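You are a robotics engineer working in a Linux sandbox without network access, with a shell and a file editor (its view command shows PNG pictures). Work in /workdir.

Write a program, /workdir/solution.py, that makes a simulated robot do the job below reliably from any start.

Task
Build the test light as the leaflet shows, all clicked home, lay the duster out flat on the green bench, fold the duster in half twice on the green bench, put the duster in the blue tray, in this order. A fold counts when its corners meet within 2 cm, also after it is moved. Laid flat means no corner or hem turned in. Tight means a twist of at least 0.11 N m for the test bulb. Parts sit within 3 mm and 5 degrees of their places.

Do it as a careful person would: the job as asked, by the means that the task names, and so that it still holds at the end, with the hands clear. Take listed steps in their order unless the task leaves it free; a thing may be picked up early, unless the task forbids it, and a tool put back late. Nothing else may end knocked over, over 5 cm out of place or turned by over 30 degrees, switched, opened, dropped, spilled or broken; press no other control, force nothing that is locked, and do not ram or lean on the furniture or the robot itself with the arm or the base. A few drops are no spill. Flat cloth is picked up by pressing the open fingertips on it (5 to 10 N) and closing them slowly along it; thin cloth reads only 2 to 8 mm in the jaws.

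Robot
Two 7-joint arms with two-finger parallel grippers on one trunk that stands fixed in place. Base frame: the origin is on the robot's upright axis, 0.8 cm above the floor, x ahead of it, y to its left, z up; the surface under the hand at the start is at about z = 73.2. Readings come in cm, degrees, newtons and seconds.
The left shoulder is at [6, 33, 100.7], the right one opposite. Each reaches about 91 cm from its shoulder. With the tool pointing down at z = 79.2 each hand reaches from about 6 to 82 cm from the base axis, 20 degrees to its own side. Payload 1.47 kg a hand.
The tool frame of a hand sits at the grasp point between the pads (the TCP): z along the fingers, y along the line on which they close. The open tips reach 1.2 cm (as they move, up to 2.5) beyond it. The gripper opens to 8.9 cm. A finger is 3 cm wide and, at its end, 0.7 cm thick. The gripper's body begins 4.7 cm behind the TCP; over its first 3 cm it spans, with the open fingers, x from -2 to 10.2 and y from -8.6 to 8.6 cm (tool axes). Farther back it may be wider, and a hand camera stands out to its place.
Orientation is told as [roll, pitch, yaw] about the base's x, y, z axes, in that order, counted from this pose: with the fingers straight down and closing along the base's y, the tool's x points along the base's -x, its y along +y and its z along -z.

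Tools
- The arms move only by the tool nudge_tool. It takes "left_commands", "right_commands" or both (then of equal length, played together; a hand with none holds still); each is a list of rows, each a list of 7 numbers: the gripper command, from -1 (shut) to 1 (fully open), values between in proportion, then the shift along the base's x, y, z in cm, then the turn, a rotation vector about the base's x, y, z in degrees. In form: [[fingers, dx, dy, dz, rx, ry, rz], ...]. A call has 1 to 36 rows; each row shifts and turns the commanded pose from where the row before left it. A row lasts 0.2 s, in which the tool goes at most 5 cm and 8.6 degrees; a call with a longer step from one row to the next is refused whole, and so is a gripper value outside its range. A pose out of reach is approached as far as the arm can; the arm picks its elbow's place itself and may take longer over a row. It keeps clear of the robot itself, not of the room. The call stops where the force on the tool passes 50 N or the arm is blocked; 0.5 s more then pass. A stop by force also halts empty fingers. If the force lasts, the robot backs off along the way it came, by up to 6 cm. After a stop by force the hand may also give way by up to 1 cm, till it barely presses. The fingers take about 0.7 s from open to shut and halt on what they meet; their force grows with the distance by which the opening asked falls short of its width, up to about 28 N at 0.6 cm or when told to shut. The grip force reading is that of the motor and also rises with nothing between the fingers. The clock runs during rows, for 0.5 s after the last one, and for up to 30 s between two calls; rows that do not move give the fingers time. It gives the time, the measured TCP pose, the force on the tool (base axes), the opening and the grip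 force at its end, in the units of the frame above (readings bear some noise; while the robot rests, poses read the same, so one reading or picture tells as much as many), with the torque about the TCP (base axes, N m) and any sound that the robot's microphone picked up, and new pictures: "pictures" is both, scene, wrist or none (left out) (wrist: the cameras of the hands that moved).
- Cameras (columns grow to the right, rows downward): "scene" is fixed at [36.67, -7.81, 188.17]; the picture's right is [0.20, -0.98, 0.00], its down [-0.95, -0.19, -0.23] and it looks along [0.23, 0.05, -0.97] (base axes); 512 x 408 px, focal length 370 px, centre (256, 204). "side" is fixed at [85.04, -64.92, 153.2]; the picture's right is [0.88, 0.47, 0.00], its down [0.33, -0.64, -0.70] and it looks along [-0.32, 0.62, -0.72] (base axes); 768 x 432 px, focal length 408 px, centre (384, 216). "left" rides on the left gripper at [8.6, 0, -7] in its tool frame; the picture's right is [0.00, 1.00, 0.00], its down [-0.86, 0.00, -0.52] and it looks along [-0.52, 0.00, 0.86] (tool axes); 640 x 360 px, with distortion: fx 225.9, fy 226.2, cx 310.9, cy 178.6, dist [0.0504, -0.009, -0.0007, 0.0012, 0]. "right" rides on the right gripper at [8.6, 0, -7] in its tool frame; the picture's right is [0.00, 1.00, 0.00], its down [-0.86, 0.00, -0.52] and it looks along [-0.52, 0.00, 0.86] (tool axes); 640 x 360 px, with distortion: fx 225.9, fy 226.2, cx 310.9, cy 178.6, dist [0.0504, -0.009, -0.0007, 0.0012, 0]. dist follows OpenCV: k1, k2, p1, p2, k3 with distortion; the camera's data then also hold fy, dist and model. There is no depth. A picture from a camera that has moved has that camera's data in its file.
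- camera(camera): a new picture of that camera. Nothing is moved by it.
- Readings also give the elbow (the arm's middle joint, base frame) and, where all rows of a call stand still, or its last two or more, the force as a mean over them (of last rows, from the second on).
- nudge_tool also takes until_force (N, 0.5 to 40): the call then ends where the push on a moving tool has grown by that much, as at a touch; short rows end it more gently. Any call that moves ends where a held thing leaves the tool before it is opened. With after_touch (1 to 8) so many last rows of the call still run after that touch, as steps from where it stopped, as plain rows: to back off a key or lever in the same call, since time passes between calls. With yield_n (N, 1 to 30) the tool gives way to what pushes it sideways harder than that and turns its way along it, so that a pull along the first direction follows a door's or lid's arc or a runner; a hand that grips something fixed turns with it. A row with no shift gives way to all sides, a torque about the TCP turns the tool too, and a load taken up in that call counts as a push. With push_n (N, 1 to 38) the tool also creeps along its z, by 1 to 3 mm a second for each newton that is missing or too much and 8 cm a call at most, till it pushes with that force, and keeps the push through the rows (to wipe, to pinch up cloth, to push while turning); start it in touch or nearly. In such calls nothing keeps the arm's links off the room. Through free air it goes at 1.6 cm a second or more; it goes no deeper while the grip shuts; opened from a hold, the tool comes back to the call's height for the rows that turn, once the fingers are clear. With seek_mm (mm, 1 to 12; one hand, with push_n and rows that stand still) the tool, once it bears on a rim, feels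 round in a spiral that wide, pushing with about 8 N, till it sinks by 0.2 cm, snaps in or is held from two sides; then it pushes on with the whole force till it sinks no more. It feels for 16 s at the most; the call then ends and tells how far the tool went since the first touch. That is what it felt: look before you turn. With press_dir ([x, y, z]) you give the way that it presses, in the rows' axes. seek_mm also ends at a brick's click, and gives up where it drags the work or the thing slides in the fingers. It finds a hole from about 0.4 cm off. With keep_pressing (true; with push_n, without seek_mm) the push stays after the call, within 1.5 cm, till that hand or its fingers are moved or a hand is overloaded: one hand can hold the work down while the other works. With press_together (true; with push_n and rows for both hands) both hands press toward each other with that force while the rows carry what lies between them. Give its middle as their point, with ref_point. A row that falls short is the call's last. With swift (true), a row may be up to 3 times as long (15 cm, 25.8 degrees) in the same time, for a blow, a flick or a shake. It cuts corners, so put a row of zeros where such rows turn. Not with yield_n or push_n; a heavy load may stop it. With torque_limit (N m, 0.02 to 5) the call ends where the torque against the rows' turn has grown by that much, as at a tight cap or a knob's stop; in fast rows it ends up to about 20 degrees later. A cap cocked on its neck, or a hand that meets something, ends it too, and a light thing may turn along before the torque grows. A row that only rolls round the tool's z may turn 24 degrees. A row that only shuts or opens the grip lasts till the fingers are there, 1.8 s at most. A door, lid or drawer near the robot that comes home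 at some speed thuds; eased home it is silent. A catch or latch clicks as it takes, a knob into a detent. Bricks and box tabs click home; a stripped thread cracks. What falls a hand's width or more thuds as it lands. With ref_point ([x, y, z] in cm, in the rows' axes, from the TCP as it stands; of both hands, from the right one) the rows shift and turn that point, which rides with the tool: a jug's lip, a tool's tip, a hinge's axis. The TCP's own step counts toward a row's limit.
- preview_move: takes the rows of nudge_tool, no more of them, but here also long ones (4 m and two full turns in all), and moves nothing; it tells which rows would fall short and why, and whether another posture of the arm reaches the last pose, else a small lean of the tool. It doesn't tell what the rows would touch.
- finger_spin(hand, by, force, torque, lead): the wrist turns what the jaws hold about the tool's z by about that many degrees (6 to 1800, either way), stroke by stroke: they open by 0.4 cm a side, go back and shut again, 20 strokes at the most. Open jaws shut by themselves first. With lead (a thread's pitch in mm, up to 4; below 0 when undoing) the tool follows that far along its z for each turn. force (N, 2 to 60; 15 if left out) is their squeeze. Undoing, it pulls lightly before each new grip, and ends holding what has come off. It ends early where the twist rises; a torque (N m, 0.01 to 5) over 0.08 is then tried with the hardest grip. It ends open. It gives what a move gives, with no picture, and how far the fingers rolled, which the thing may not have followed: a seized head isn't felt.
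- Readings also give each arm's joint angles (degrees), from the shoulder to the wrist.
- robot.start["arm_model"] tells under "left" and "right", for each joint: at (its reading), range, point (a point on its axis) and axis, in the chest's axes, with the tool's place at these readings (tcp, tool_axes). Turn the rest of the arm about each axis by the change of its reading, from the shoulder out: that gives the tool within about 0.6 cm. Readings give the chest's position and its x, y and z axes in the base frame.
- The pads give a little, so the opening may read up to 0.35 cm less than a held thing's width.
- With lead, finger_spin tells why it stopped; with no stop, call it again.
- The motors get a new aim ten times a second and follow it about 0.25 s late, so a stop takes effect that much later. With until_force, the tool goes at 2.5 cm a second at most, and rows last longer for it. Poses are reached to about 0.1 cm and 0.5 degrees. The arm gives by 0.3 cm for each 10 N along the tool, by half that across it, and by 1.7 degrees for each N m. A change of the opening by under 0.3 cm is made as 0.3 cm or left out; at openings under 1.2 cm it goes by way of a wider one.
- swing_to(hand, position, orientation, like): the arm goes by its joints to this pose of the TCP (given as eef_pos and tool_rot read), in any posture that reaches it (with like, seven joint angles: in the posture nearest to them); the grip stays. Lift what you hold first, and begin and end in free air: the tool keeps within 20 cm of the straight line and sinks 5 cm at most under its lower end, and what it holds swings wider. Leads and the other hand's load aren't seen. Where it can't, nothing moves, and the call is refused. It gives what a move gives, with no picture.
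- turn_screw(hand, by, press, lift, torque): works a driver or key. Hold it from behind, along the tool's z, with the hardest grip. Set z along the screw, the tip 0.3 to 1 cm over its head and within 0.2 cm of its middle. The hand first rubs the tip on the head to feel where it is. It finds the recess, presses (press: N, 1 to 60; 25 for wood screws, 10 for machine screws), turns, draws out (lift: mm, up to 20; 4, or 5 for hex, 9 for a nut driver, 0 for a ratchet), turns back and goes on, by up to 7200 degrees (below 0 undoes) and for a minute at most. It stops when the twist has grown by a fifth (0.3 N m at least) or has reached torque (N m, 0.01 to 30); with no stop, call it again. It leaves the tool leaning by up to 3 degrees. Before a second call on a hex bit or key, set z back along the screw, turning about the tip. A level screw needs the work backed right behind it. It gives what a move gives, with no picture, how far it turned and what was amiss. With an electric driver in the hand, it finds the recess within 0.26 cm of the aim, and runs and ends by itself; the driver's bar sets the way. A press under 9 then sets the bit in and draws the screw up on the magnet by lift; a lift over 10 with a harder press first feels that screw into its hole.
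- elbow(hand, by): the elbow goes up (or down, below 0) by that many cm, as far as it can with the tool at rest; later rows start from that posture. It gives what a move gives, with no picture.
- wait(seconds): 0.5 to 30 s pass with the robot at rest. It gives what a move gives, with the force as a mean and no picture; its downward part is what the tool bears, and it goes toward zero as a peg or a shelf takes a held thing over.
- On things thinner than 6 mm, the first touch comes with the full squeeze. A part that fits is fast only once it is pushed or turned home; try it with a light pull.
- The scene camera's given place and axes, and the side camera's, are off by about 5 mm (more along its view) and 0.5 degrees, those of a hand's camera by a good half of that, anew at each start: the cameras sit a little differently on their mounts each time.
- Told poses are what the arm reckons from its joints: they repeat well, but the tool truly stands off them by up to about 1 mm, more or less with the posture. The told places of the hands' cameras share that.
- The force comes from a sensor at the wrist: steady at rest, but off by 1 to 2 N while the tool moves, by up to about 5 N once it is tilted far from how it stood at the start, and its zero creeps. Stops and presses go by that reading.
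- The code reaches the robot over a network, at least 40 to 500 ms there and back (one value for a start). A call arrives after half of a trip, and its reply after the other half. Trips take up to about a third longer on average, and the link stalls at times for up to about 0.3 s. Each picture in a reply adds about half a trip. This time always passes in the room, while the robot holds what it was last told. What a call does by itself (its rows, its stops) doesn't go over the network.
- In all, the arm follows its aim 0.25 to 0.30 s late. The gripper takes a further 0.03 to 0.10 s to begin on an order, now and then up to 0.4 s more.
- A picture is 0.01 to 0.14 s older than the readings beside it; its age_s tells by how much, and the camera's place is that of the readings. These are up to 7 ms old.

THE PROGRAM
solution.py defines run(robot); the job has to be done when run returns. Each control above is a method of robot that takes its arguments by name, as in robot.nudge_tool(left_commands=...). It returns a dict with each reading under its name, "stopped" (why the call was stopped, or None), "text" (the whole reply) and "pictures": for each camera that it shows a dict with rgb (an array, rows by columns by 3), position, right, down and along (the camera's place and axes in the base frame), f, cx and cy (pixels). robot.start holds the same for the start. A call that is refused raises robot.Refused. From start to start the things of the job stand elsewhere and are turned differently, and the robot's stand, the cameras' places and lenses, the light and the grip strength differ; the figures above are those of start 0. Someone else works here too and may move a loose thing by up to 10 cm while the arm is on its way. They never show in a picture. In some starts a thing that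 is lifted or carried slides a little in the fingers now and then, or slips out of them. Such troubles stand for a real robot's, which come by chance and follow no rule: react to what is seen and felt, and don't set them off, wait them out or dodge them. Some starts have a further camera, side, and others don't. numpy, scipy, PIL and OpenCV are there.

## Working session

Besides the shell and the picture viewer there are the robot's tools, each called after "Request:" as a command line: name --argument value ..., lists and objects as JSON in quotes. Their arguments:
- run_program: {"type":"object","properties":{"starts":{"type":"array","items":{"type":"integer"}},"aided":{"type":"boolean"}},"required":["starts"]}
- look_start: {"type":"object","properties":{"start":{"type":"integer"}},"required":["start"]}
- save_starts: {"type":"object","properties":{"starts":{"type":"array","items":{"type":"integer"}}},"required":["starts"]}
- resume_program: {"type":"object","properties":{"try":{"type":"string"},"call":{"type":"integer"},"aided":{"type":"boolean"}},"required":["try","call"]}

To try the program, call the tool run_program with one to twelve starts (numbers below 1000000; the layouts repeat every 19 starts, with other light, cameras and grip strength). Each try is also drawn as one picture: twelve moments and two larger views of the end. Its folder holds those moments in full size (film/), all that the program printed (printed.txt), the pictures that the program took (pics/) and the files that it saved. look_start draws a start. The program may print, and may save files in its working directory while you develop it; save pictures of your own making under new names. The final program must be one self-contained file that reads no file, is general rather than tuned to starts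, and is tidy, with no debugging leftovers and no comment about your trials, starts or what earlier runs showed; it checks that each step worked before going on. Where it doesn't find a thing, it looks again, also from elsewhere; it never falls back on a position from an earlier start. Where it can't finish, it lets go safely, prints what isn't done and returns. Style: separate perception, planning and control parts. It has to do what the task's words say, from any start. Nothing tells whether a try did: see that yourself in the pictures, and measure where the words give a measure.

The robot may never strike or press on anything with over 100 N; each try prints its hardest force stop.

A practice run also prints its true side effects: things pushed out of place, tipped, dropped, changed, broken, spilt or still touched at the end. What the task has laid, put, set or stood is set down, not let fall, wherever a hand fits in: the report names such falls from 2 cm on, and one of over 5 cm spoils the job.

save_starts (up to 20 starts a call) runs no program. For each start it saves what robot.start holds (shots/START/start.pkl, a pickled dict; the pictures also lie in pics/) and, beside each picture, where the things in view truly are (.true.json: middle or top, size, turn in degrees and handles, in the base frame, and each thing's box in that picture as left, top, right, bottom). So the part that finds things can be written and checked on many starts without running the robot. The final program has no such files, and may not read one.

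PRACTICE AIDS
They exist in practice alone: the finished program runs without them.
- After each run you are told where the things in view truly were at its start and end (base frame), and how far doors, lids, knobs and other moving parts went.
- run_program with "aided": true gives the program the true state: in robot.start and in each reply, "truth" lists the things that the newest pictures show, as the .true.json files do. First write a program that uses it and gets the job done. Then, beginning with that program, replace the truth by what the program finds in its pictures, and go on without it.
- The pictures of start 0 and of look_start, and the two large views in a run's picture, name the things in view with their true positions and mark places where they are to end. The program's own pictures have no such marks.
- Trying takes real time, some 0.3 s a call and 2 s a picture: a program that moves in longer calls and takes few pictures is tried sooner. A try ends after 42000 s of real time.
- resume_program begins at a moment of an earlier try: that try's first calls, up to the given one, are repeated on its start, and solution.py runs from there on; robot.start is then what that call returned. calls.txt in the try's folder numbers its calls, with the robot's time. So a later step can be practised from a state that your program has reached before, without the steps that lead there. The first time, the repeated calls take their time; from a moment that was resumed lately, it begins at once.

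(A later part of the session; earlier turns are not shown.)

Request:
resume_program --try "074_start10" --call 101 --aided true

```text
start 10: the program ran to its end; ended at 289 s after 45 calls; force stops 0; side effects: none; picture: runs/086_start10/film.png
truly, at the start (base frame, cm): skirt ring middle [42.9, -14.4, 73.9], turned -165.0 degrees; bulb holder middle [73.3, -5.7, 75.0], turned 55.0 degrees; test bulb middle [46.6, 0.5, 75.0], turned 160.0 degrees; switch module middle [69.5, -13.2, 74.2], turned 115.0 degrees; fuse bridge middle [62.4, 3.1, 73.7], turned 36.0 degrees; pilot neon middle [49.5, -9.0, 73.7], turned 156.0 degrees; probe terminal middle [60.5, -23.7, 73.7], turned 92.0 degrees; duster middle [54.9, 20.9, 74.7], its own corners [[49.1, 29.4, 73.1], [50.1, 19.6, 73.2], [55.7, 14.1, 75.4], [60.2, 25.5, 73.1]], 30% lying open; green bench top [65.2, -29.4, 73.0], turned -98.0 degrees; blue tray top [61.2, 45.5, 73.4], turned -98.0 degrees; solder reel middle [50.1, -39.3, 77.4], turned -98.0 degrees; folded beige shorts middle [46.5, -41.3, 75.4], turned -97.0 degrees; folded beige shorts middle [44.5, -42.5, 73.8], turned -100.0 degrees; leaflet middle [89.4, -8.0, 86.3], turned -93.0 degrees; red tape middle [42.4, -46.7, 77.2], turned -98.0 degrees; dish middle [67.5, -47.9, 74.1], turned -98.0 degrees
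truly, at the end (base frame, cm): skirt ring middle [42.9, -14.4, 73.9], turned -165.0 degrees; bulb holder middle [73.3, -5.7, 75.0], turned 55.0 degrees; test bulb middle [47.5, -0.3, 75.0], turned -90.0 degrees; switch module middle [69.5, -13.2, 74.2], turned 115.0 degrees; fuse bridge middle [63.0, 1.5, 73.7], turned 1.0 degrees; pilot neon middle [49.5, -9.0, 73.7], turned 156.0 degrees; probe terminal middle [60.5, -23.7, 73.7], turned 92.0 degrees; duster middle [57.4, 26.4, 73.4], its own corners [[50.4, 32.2, 73.1], [52.1, 34.6, 73.2], [52.0, 34.6, 73.1], [51.3, 31.7, 73.9]], 27% lying open; green bench top [65.2, -29.4, 73.0], turned -98.0 degrees; blue tray top [61.2, 45.5, 73.4], turned -98.0 degrees; red tape middle [42.4, -46.7, 77.2], turned -98.0 degrees; folded beige shorts middle [46.5, -41.3, 75.4], turned -97.0 degrees; solder reel middle [50.1, -39.3, 77.4], turned -98.0 degrees; folded beige shorts middle [44.5, -42.5, 73.8], turned -100.0 degrees; blue tray middle [61.2, 45.5, 74.4], turned -98.0 degrees; dish middle [67.5, -47.9, 74.1], turned -98.0 degrees
```

```bash
cd /workdir && ./l.sh 1 | cut -c1-200;  python dev/shots.py 086
```

```text
= 086_start10
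look 10 f0 0.97 v1 1 a0.98 -5.7 28.5 
0.31081883940212285
0.1664695522324707
 lay -1. -0.1 94 15 94 15 c0.0
 pinch0.2 0.16 al 24.2 24.1 -1.8 -2.5 ac -13.8 13.6 12.2 -12.5 z 0.1 0.2 2.0 0.1
 top al 12.8 12.8 -1.8 -1.6 ac -13.9 13.5 12.1 -12.9 z 0.1 0.2 13.2 11.6
 end 0.2 0.16 al 3.5 3.3 -2.6 -1.3 ac -13.9 13.6 11.2 -12.9 z 0.1 0.2 4.6 3.3
 open al 2.6 2.3 2.2 2.4 ac -13.8 13.7 13.9 -13.0 z 0.1 0.2 0.7 0.9
 off al 2.1 1.8 1.7 1.9 ac -13.7 13.7 13.9 -12.9 z 0.1 0.2 0.7 0.9
look 10 f1 1.14 v3 1 a0.99 -12.2 27.8 13.3 13.3 27.3 27.5 -7.0 -6.7 -6.6 -6.8 13.9 -13.5 -13.7 13.1
 lay -0. -1. 4 0 c0.1
 order 2 1 0 3
 before al 14.4 14.2 -13.2 -12.4 ac -5.2 -5.4 -5.7 -5.6 z 0.7 0.2 0.1 0.9
 pinch1.09 al 12.1 11.9 -10.6 -9.7 ac -5.5 -5.7 -5.7 -5.4 z 0.6 0.2 0.1 1.3
 before al 13.9 13.8 -13.5 -12.7 ac -5.3 -5.4 -5.8 -5.7 z 0.6 0.2 0.1 0.9
 pinch0.35 al 11.6 11.7 -10.1 -9.1 ac -5.7 -5.7 -6.2 -5.8 z 0.7 0.2 0.1 1.4
 down al -12.1 -12.1 -9.5 -9.1 ac -6.1 -6.0 -7.3 -6.0 z 0.1 0.2 0.1 1.0
look 10 f2 3.09 v5 1 a1.05 -3.2 35.9 13.7 13.1 14.3 13.8 -6.3 -6.2 -7.7 -6.7 7.2 7.2 4.6 4.2
```

View /workdir/m.png

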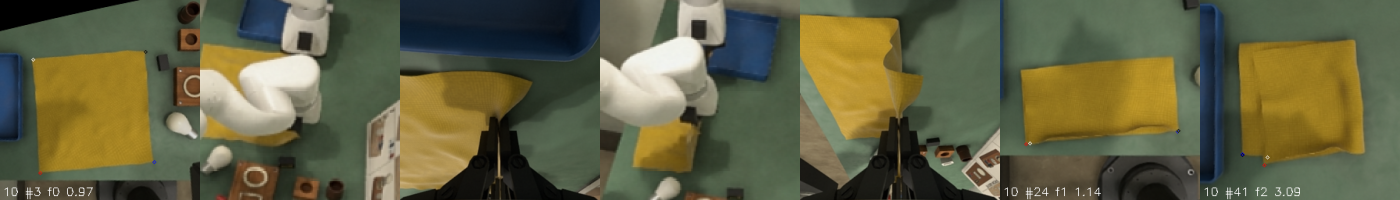

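```bash
cd /workdir; head -10 dev/v.py > dev/flip1.py; cat >> dev/flip1.py <<'E'
def flip2(f,d,roll,inset=1.0,w=2.8,off=0,way_=(0,1),zr=2.5,short=3.4,push=8):
    C=d.corners(way_); held,free=C; along=unit((free-held).sum(0)); ac=unit(held[0]-held[1]); ac*=np.sign(ac[0]); S=f.scene.space(); h=f.hand
    a,b=C.mean(1)-off*d.axes(f.folds[0])[0]; p=a+inset*along; L=length(b-p)
    way=np.array([(0,.4,0),(1,3,0),(6,8,0),(L/2-.5,12,roll/3),(L-8,7.5,roll*2/3),(L-short,zr,roll),(L-2,6,0)])
    P,c=cloth_poses(S,h,at_height(p+np.outer(way[:,0],along),way[:,1]),pinch_attitudes(ac),w,np.outer(way[:,2],-along))
    lay=Lay((h,),P[:,None],along,w,0); t=f.pinch(d,lay,push,(.1,1.3),at_height(-along/2,0)); shot(f,'p',2)
    t.move(*lay.stations[1:4],step=1.8); rel(f,'top'); shot(f,'t',4); t.move(*lay.stations[4:6],step=1.8); rel(f,'end %s'%[h.opening for h in t.hands]); shot(f,'e',2)
    t.fingers(1.3,2.2,3.1,3.1,slide=at_height(.3*along,0))
    t.move(lay.stations[6]); rel(f,'off'); f.folds.append(-along); f.last_seen=free.mean(0)-7*along; return f.look()
E
cat > dev/v.py <<'E'
def exp(robot):
    f=begin(robot,'074_start10/c126'); d=f.look(); flip2(f,d,25)
E
./build.sh dev/trace.py dev/x1.py dev/y.py dev/flip1.py dev/v.py
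```

```text
(no output)
```

Request:
resume_program --try "074_start10" --call 126 --aided true

```text
start 10: the program ran to its end; ended at 302 s after 27 calls; force stops 0; side effects: none; picture: runs/087_start10/film.png
truly, at the start (base frame, cm): skirt ring middle [42.9, -14.4, 73.9], turned -165.0 degrees; bulb holder middle [73.3, -5.7, 75.0], turned 55.0 degrees; test bulb middle [46.6, 0.5, 75.0], turned 160.0 degrees; switch module middle [69.5, -13.2, 74.2], turned 115.0 degrees; fuse bridge middle [62.4, 3.1, 73.7], turned 36.0 degrees; pilot neon middle [49.5, -9.0, 73.7], turned 156.0 degrees; probe terminal middle [60.5, -23.7, 73.7], turned 92.0 degrees; duster middle [54.9, 20.9, 74.7], its own corners [[49.1, 29.4, 73.1], [50.1, 19.6, 73.2], [55.7, 14.1, 75.4], [60.2, 25.5, 73.1]], 30% lying open; green bench top [65.2, -29.4, 73.0], turned -98.0 degrees; blue tray top [61.2, 45.5, 73.4], turned -98.0 degrees; solder reel middle [50.1, -39.3, 77.4], turned -98.0 degrees; folded beige shorts middle [46.5, -41.3, 75.4], turned -97.0 degrees; folded beige shorts middle [44.5, -42.5, 73.8], turned -100.0 degrees; leaflet middle [89.4, -8.0, 86.3], turned -93.0 degrees; red tape middle [42.4, -46.7, 77.2], turned -98.0 degrees; dish middle [67.5, -47.9, 74.1], turned -98.0 degrees
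truly, at the end (base frame, cm): skirt ring middle [42.9, -14.4, 73.9], turned -165.0 degrees; bulb holder middle [73.3, -5.7, 75.0], turned 55.0 degrees; test bulb middle [47.5, -0.3, 75.0], turned -90.0 degrees; switch module middle [69.5, -13.2, 74.2], turned 115.0 degrees; fuse bridge middle [63.0, 1.5, 73.7], turned 1.0 degrees; pilot neon middle [49.5, -9.0, 73.7], turned 156.0 degrees; probe terminal middle [60.5, -23.7, 73.7], turned 92.0 degrees; duster middle [52.0, 25.0, 73.7], its own corners [[46.7, 33.7, 73.2], [47.6, 33.6, 75.0], [45.2, 20.0, 73.2], [46.8, 33.6, 73.1]], 31% lying open; green bench top [65.2, -29.4, 73.0], turned -98.0 degrees; blue tray top [61.2, 45.5, 73.4], turned -98.0 degrees; red tape middle [42.4, -46.7, 77.2], turned -98.0 degrees; folded beige shorts middle [46.5, -41.3, 75.4], turned -97.0 degrees; solder reel middle [50.1, -39.3, 77.4], turned -98.0 degrees; folded beige shorts middle [44.5, -42.5, 73.8], turned -100.0 degrees; blue tray middle [61.2, 45.5, 74.4], turned -98.0 degrees; dish middle [67.5, -47.9, 74.1], turned -98.0 degrees
```

```bash
cd /workdir && ./l.sh 1 | cut -c1-200;  python dev/shots.py 087
```

```text
= 087_start10
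look 10 f1 0.36 v1 1 a0.99 -7. 28.3 13.4 13.2 27.3 27.6 -6.7 -6.4 -6.7 -6.7 13.5 -13.9 -13.9 13.5
 lay -0.1 1.  4 0 c0.0
 order 0 3 2 1
 before al 26.1 26.1 -1.3 -1.3 ac 7.2 7.2 6.7 6.4 z 0.2 0.1 0.1 0.3
 pinch0.47 al 24.6 24.6 -2.6 -2.5 ac 7.4 7.3 6.6 5.3 z 0.2 0.1 0.1 0.2
 top al 13.1 13.0 -0.8 -3.4 ac 6.7 6.6 7.1 2.5 z 0.2 0.1 0.1 11.9
 end 0.2 al 3.0 2.9 -10.8 -3.4 ac 6.8 6.7 7.2 1.5 z 0.2 0.1 0.2 3.8
 off al 1.7 1.6 -12.1 1.5 ac 6.7 6.6 7.1 5.5 z 0.2 0.1 0.2 2.4
look 10 f2 13.93 v3 0 a1.18 -8.1 33.4 13.3 2.2 13.1 13.9 -6.3 -6.2 -6.8 -5.4 8.1 8.0 -5.7 8.1
```

View /workdir/m.png

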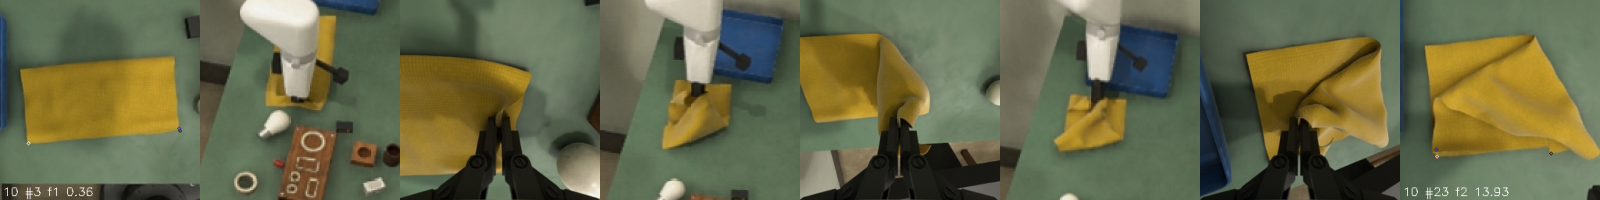

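```bash
cd /workdir; cat > dev/v.py <<'E'
def exp(robot):
    f=begin(robot,'074_start10/c126'); d=f.look(); flip2(f,d,35,inset=2.1,w=5.0,short=4.4)
E
./build.sh dev/trace.py dev/x1.py dev/y.py dev/flip1.py dev/v.py
```

```text
(no output)
```

Request:
resume_program --try "074_start10" --call 126 --aided true

```text
start 10: the program ran to its end; ended at 302 s after 27 calls; force stops 0; side effects: none; picture: runs/088_start10/film.png
truly, at the start (base frame, cm): skirt ring middle [42.9, -14.4, 73.9], turned -165.0 degrees; bulb holder middle [73.3, -5.7, 75.0], turned 55.0 degrees; test bulb middle [46.6, 0.5, 75.0], turned 160.0 degrees; switch module middle [69.5, -13.2, 74.2], turned 115.0 degrees; fuse bridge middle [62.4, 3.1, 73.7], turned 36.0 degrees; pilot neon middle [49.5, -9.0, 73.7], turned 156.0 degrees; probe terminal middle [60.5, -23.7, 73.7], turned 92.0 degrees; duster middle [54.9, 20.9, 74.7], its own corners [[49.1, 29.4, 73.1], [50.1, 19.6, 73.2], [55.7, 14.1, 75.4], [60.2, 25.5, 73.1]], 30% lying open; green bench top [65.2, -29.4, 73.0], turned -98.0 degrees; blue tray top [61.2, 45.5, 73.4], turned -98.0 degrees; solder reel middle [50.1, -39.3, 77.4], turned -98.0 degrees; folded beige shorts middle [46.5, -41.3, 75.4], turned -97.0 degrees; folded beige shorts middle [44.5, -42.5, 73.8], turned -100.0 degrees; leaflet middle [89.4, -8.0, 86.3], turned -93.0 degrees; red tape middle [42.4, -46.7, 77.2], turned -98.0 degrees; dish middle [67.5, -47.9, 74.1], turned -98.0 degrees
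truly, at the end (base frame, cm): skirt ring middle [42.9, -14.4, 73.9], turned -165.0 degrees; bulb holder middle [73.3, -5.7, 75.0], turned 55.0 degrees; test bulb middle [47.5, -0.3, 75.0], turned -90.0 degrees; switch module middle [69.5, -13.2, 74.2], turned 115.0 degrees; fuse bridge middle [63.0, 1.5, 73.7], turned 1.0 degrees; pilot neon middle [49.5, -9.0, 73.7], turned 156.0 degrees; probe terminal middle [60.5, -23.7, 73.7], turned 92.0 degrees; duster middle [52.7, 26.6, 73.5], its own corners [[46.7, 33.5, 73.2], [47.9, 32.7, 76.4], [47.2, 29.1, 76.3], [46.8, 33.5, 73.1]], 25% lying open; green bench top [65.2, -29.4, 73.0], turned -98.0 degrees; blue tray top [61.2, 45.5, 73.4], turned -98.0 degrees; red tape middle [42.4, -46.7, 77.2], turned -98.0 degrees; folded beige shorts middle [46.5, -41.3, 75.4], turned -97.0 degrees; solder reel middle [50.1, -39.3, 77.4], turned -98.0 degrees; folded beige shorts middle [44.5, -42.5, 73.8], turned -100.0 degrees; blue tray middle [61.2, 45.5, 74.4], turned -98.0 degrees; dish middle [67.5, -47.9, 74.1], turned -98.0 degrees
```

```bash
cd /workdir && ./l.sh 1 | cut -c1-200;  python dev/shots.py 088
```

```text
= 088_start10
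look 10 f1 0.36 v1 1 a0.99 -7. 28.3 13.4 13.2 27.3 27.6 -6.7 -6.4 -6.7 -6.7 13.5 -13.9 -13.9 13.5
 lay -0.1 1.  4 0 c0.0
 order 0 3 2 1
 before al 25.0 25.0 -2.3 -2.3 ac 7.1 7.1 6.7 6.4 z 0.2 0.1 0.1 0.3
 pinch0.7 al 22.6 22.6 -4.0 -3.6 ac 7.4 7.4 4.7 4.0 z 0.2 0.1 0.3 0.9
 top al 12.4 12.4 -4.1 -3.2 ac 6.6 6.6 5.0 3.5 z 0.2 0.1 11.0 12.4
 end 0.62 al 4.0 4.0 -3.0 -2.1 ac 6.6 6.6 6.1 4.6 z 0.2 0.1 2.2 4.1
 off al 1.5 1.5 -2.9 0.8 ac 6.6 6.5 5.8 5.4 z 0.2 0.1 3.3 3.4
look 10 f2 5.46 v3 1 a0.95 -7.8 34.9 13.4 14.  12.9 12.8 -6.6 -6.5 -5.8 -5.4 6.6 6.6 2.2 5.8
```

View /workdir/m.png

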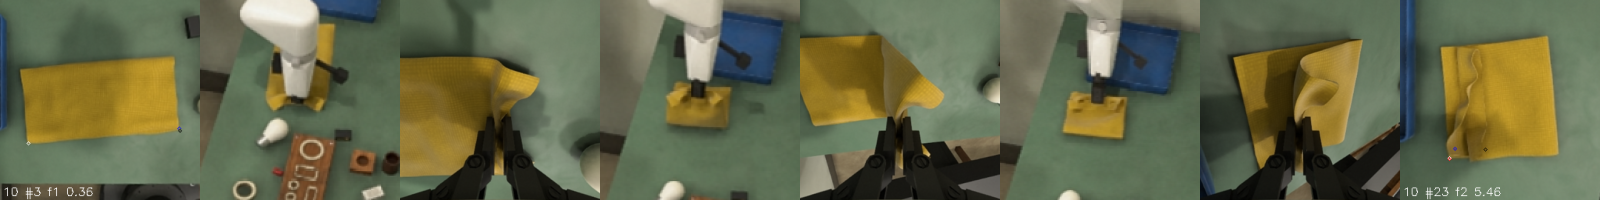

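```bash
cd /workdir && cat >> dev/flip1.py <<'E'
def sweep(f,p,along,w=8,ac=(1,0)):
    h=f.hand; a=np.array([-along[1],along[0]]); a*=np.sign(a@ac); P=tips_at(at_height(p,.9),attitude(bearing(a),along*1.5),1.3)
    h.move(raised(P,5),opening=1.3); h.move(P,step=1.5); h.fingers(1.3,1.3,*np.linspace(2,w,7),slide=at_height(.5*along,0),push=5); rel(f,'swept'); h.move(raised(h.pose,5),step=1.5); rel(f,'off')
E
cat > dev/v.py <<'E'
def exp(robot):
    f=begin(robot,'074_start10/c126'); d=f.look(); d=flip2(f,d,35,inset=2.1,w=5.0,short=4.9); a=f.lay.along
    sweep(f,d.middle-1*a,a); _l(f)
E
./build.sh dev/trace.py dev/x1.py dev/y.py dev/flip1.py dev/v.py
```

```text
(no output)
```

Request:
resume_program --try "074_start10" --call 126 --aided true

```text
start 10: the program ran to its end; ended at 271 s after 7 calls; force stops 0; side effects: none; picture: runs/089_start10/film.png
truly, at the start (base frame, cm): skirt ring middle [42.9, -14.4, 73.9], turned -165.0 degrees; bulb holder middle [73.3, -5.7, 75.0], turned 55.0 degrees; test bulb middle [46.6, 0.5, 75.0], turned 160.0 degrees; switch module middle [69.5, -13.2, 74.2], turned 115.0 degrees; fuse bridge middle [62.4, 3.1, 73.7], turned 36.0 degrees; pilot neon middle [49.5, -9.0, 73.7], turned 156.0 degrees; probe terminal middle [60.5, -23.7, 73.7], turned 92.0 degrees; duster middle [54.9, 20.9, 74.7], its own corners [[49.1, 29.4, 73.1], [50.1, 19.6, 73.2], [55.7, 14.1, 75.4], [60.2, 25.5, 73.1]], 30% lying open; green bench top [65.2, -29.4, 73.0], turned -98.0 degrees; blue tray top [61.2, 45.5, 73.4], turned -98.0 degrees; solder reel middle [50.1, -39.3, 77.4], turned -98.0 degrees; folded beige shorts middle [46.5, -41.3, 75.4], turned -97.0 degrees; folded beige shorts middle [44.5, -42.5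, 73.8], turned -100.0 degrees; leaflet middle [89.4, -8.0, 86.3], turned -93.0 degrees; red tape middle [42.4, -46.7, 77.2], turned -98.0 degrees; dish middle [67.5, -47.9, 74.1], turned -98.0 degrees
truly, at the end (base frame, cm): skirt ring middle [42.9, -14.4, 73.9], turned -165.0 degrees; bulb holder middle [73.3, -5.7, 75.0], turned 55.0 degrees; test bulb middle [47.5, -0.3, 75.0], turned -90.0 degrees; switch module middle [69.5, -13.2, 74.2], turned 115.0 degrees; fuse bridge middle [63.0, 1.5, 73.7], turned 1.0 degrees; pilot neon middle [49.5, -9.0, 73.7], turned 156.0 degrees; probe terminal middle [60.5, -23.7, 73.7], turned 92.0 degrees; duster middle [52.4, 19.8, 73.2], its own corners [[46.8, 33.8, 73.2], [45.5, 6.5, 73.3], [45.2, 6.5, 73.1], [46.8, 33.8, 73.1]], 50% lying open; green bench top [65.2, -29.4, 73.0], turned -98.0 degrees; blue tray top [61.2, 45.5, 73.4], turned -98.0 degrees; red tape middle [42.4, -46.7, 77.2], turned -98.0 degrees; folded beige shorts middle [46.5, -41.3, 75.4], turned -97.0 degrees; solder reel middle [50.1, -39.3, 77.4], turned -98.0 degrees; folded beige shorts middle [44.5, -42.5, 73.8], turned -100.0 degrees; dish middle [67.5, -47.9, 74.1], turned -98.0 degrees; grey shorts middle [45.4, -83.5, 76.4], its own corners (two of the hem, then the upper outer ends) [[41.1, -81.8, 73.2], [40.1, -94.8, 73.2], [50.4, -96.2, 73.6], [55.1, -81.9, 73.3]], the middle of its top edge [46.4, -91.3, 73.2], 18% lying open
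```

```bash
cd /workdir && ./l.sh 1 | cut -c1-200 | tail -5;  python dev/shots.py 089
```

```text
 ~~~~~^^^^^^^^^^^^^^^^^^^^^^^^^^^^^^^^^^
e "solution.py" line 2274 in flip2
ay=LayhP:Nonealongw0; t=f.pinchdlaypush.11.3at_height-along/20; shotfp2
 ~^^^^^^^^
rror: NoneType object is not subscriptable
```

View /workdir/m.png

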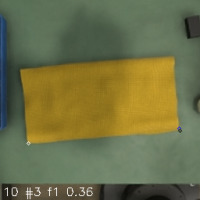

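```bash
cd /workdir && wc -l src/*.py && ls runs | tail -8
```

```text
   112 src/00_head.py
   169 src/10_models.py
   118 src/20_view.py
    65 src/24_board.py
    90 src/26_parts.py
    82 src/28_bench.py
    77 src/30_cloth.py
    62 src/40_arm.py
   148 src/45_space.py
   219 src/50_grasp.py
   153 src/55_fold.py
   236 src/60_hand.py
    96 src/70_cell.py
   257 src/75_build.py
   165 src/80_duster.py
    25 src/90_run.py
  2074 total
082_start10
083_start10
084_start10
085_start10
086_start10
087_start10
088_start10
089_start10
```

```bash
cd /workdir && cat src/55_fold.py
```

```text
def cloth_poses(space, hand, tips, attitudes, opening, leans=0.0, margin=0.5):
    """The easiest poses that bring the fingertips' lowest edge through the points, or None, and their cost.

    `attitudes` offers an azimuth, a lean and a cost for the whole way; `leans` adds a lean for each point.
    Off the surface, the hand leans further where that eases its reach.
    """
    best, lowest, easings = None, np.inf, np.array([0, 8, -8, 16, -16, 26, -26, 38])
    leans = leans + easings[:, None, None] * heading(hand.outward(tips)) * (tips[:, 2:] > 1.5)
    for azimuth, lean, cost in sorted(attitudes, key=lambda offer: offer[2]):
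        if cost >= lowest:
            break
        rotations = np.array([[attitude(azimuth, lean + more) for more in row] for row in leans])
        to_middle = UP * np.abs(rotations[..., 2, :1]) + at_height(lean / max(length(lean), 12), 0)
        poses = tips_at(tips + PAD_HALF_WIDTH * to_middle, rotations, opening)
        costs = space.strain(hand, poses.reshape(-1, 4, 4)).reshape(poses.shape[:2]) + np.abs(easings)[:, None] / 12
        poses = poses[np.argmin(costs, 0), np.arange(len(tips))]
        cost += costs.min(0).sum() / 2
        gap = space.clearance(poses, opening).min() if cost < lowest else 0
        if gap > margin and cost + 3 * max(1.2 - gap, 0) < lowest:
            best, lowest = poses, cost + 3 * max(1.2 - gap, 0)
    return best, lowest


def pinch_attitudes(*sides):
    """Attitudes with the camera on one of these sides and both fingertips at the same height."""
    return [(bearing(side), side * lean, abs(lean) / 4) for side in sides for lean in (0, 7, -7, 14, -14, 21, -21, 28)]


def plan_tug(space, hand, duster, way, goal):
    """Poses that press on the duster's corner that points that way, and drag it to the goal or as near as is clear."""
    liking = duster.points @ unit(way) + 10 * duster.sharpness
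    for _ in range(6):
        index = np.argmax(liking)
        start = duster.points[index] + 1.4 * duster.inward[index]
        liking[length(duster.points - start) < 2.5] = -np.inf
        outward = heading(hand.outward(start))
        attitudes = [(bearing(goal - start) + flip + angle, outward * lean, abs(angle) / 30 + abs(lean) / 8)
                     for flip in (0, 180) for angle in (0, 30, -30, 60, -60, 90) for lean in (0, 12, -12, 24, -24, 36)]
        for share in (1, 0.9, 0.8, 0.6):
            way_along = np.linspace(start, start + share * (goal - start), 6)
            tips = at_height(way_along[[0, *range(6), -1]], [7] + [PRESS_HEIGHT] * 6 + [7])
            poses, _ = cloth_poses(space, hand, tips, attitudes, TUG_OPENING, margin=0.8)
            if poses is not None:
                return poses[[0, 1, -2, -1]]
    raise Mishap("there is no room to drag it")


@dataclass
class Lay:
    """How hands pinch up the duster and lay it down again. Each station has a pose for each hand."""

    hands: tuple
    stations: np.ndarray
    along: np.ndarray
    width: float
    cost: float


def plan_lay(scene, space, hands, line, shares, along, width, way, starts):
    """The easiest way to pinch the duster on a line across it, lift it clear and draw it along as it sinks. Or None.

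    Each hand pinches at its share of the line. `way` lists a run, a height and a backward lean for each station.
    The runs count from one of the `starts` along from the line, the first of which is liked best.
    """
    runs, heights, leans = np.transpose(way)
    across, best = unit(line[0] - line[1]), None
    sides = [across] if len(hands) > 1 else [across, -across]
    for start in starts:
        swept = np.linspace(*line, 15)[:, None] + (start + np.arange(3, 19)[:, None]) * along
        room = min(space.tree.query(at_height(swept, 0.5))[0].min(), swept[..., 0].min() - scene.low[0] - 1)
        if room < 0.3:
            continue
        stations, cost = [], abs(start - starts[0]) / 6 + max(2 - room, 0)
        for hand, share in zip(hands, shares):
            pinch = line[0] + (line[1] - line[0]) * share
            tips = at_height(pinch + np.outer([0, start / 3, *(start + runs)], along), [PRESS_HEIGHT, 11, *heights])
            poses, effort = cloth_poses(space, hand, tips, pinch_attitudes(*sides), width, np.outer([0, 0, *leans], -along))
            stations, cost = stations + [poses], cost + effort
        if cost < (best.cost if best else np.inf):
            best = Lay(hands, np.stack(stations, 1), along, width, cost)
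    return best


def easiest(lays):
    return min(filter(None, lays), key=lambda lay: lay.cost, default=None)


def plan_first_fold(scene, space, hands, corners):
    """Both hands lift the duster by its near or far hem, lay its lower half down and bring the hem back over that."""
    hang = DUSTER_SIDE - HEM_INSET - HEM_WIDTH / 2
    way = [(0, hang + 2.8, 0), (0, hang + 1.5, 0), (4, hang - 0.6, 0), (8.2, hang - 3, 0), (18, 12, 0),
           (17.5, 8.3, 0), (14.3, 6.3, 0), (11.3, 3.8, 0), (9.3, 2, 0), (9.9, PRESS_HEIGHT, 0)]
    return easiest(plan_lay(scene, space, hands, held + HEM_INSET * unit(free - held), (0.07, 0.93), unit((free - held).sum(0)),
                            HEM_WIDTH, way, (-1, -4, 2, -7, 5, 8, 11)) for held, free in (corners, corners[::-1]))


def folding_place(scene, hands):
    """Where between the board and the tray the open duster is easiest to fold."""
    space, square = scene.space(), np.array([[(-1, 1), (-1, -1)], [(1, 1), (1, -1)]]) * DUSTER_SIDE / 2
    roomiest = np.array([scene.low[0] + 19.5, (BOARD_SIZE[1] / 2 + scene.tray[1, 3] - TRAY_SIDE / 2) / 2])
    best, lowest = roomiest, np.inf
    for offset in itertools.product((0, -3, 3, 6), (0, 1.5, -1.5)):
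        lay = length(offset) < lowest and plan_first_fold(scene, space, hands, square + roomiest + offset)
        if lay and lay.cost + length(offset) < lowest:
            best, lowest = roomiest + offset, lay.cost + length(offset)
    return best


def plan_carry(scene, hand, middle, pinch, along, way, yaws):
    """The easiest way to pinch up the duster and draw it over a wall of the tray, whose rim combs its hems back. Or None.

    The fingers close in the direction `along`, and the hand swivels that to one of the `yaws`.
    `way` lists a run from the tray's middle, a height and a backward lean for each station.
    """
    space, (runs, heights, leans), lays = scene.space(), np.transpose(way), []
    left = heading(bearing(along) + 90)
    for side in (left, -left):
        tips = at_height([pinch, pinch], [PRESS_HEIGHT, heights[0]])
        lift, cost = cloth_poses(space, hand, tips, pinch_attitudes(side), PLEAT_WIDTH)
        for yaw in yaws if lift is not None else ():
            swivel = wrap(yaw - bearing(along))
            lane = scene.tray[:2, 3] + (pinch - middle) @ left * heading(yaw + 90)
            held = (*azimuth_and_lean(turn(UP * swivel) @ lift[0, :3, :3]), cost + abs(swivel) / 60)
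            poses, total = cloth_poses(space, hand, at_height(lane + np.outer(runs, heading(yaw)), heights), [held],
                                       PLEAT_WIDTH, np.outer(leans, -heading(yaw)))
            if poses is not None:
                lays.append(Lay((hand,), np.concatenate([lift, poses])[:, None], heading(yaw), PLEAT_WIDTH, total))
    return easiest(lays)


def plan_second_fold(scene, hand, duster, folds):
    """One hand lifts the strip by its middle until both halves hang, and lays them down together beside the tray."""
    yaws, hang = bearing(scene.tray[:3, 0]) + np.arange(0, 360, 90), (DUSTER_SIDE - PLEAT_WIDTH) / 2
    yaw = yaws[np.argmax(heading(yaws) @ (duster.middle - scene.tray[:2, 3]))]
    to_crease, along = duster.axes(folds[0])
    along = along * np.sign(along @ heading(yaw))
    middle = duster.corners().mean((0, 1))
    way = [(5, hang + 5.2, 0), (5, hang + 2.2, 0), (9.5, hang + 1.5, 0), (13.5, hang - 0.2, 0), (17, 7.3, 8),
           (20.5, 3.5, 21), (24, 1.2, 30), (27.5, 6, 20)]
    return plan_carry(scene, hand, middle, middle - F2[0] * to_crease - F2[1] * along, along, way, [yaw])


def plan_stow(scene, hand, duster, folds):
    """One hand lifts the folded duster beside its first crease, and lays it in the tray with its hems trailing."""
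    along, to_crease = (duster.axes(fold)[0] for fold in folds)
    way = [(-13.5, 11.5, 0), (-13.5, 8, 0), (-10, 7.2, 0), (-7, 5.8, 0), (-4, 4.2, 0), (-1, 2.6, 0), (3, 1, 0)]
    return plan_carry(scene, hand, duster.middle, duster.middle + ST[0] * along - ST[1] * to_crease, along, way,
                      bearing(scene.tray[:3, 0]) + np.arange(0, 360, 90))


F1, F2, ST = [5], [1.2, 0.65, 8], [2.2, 1.5, 12]
```

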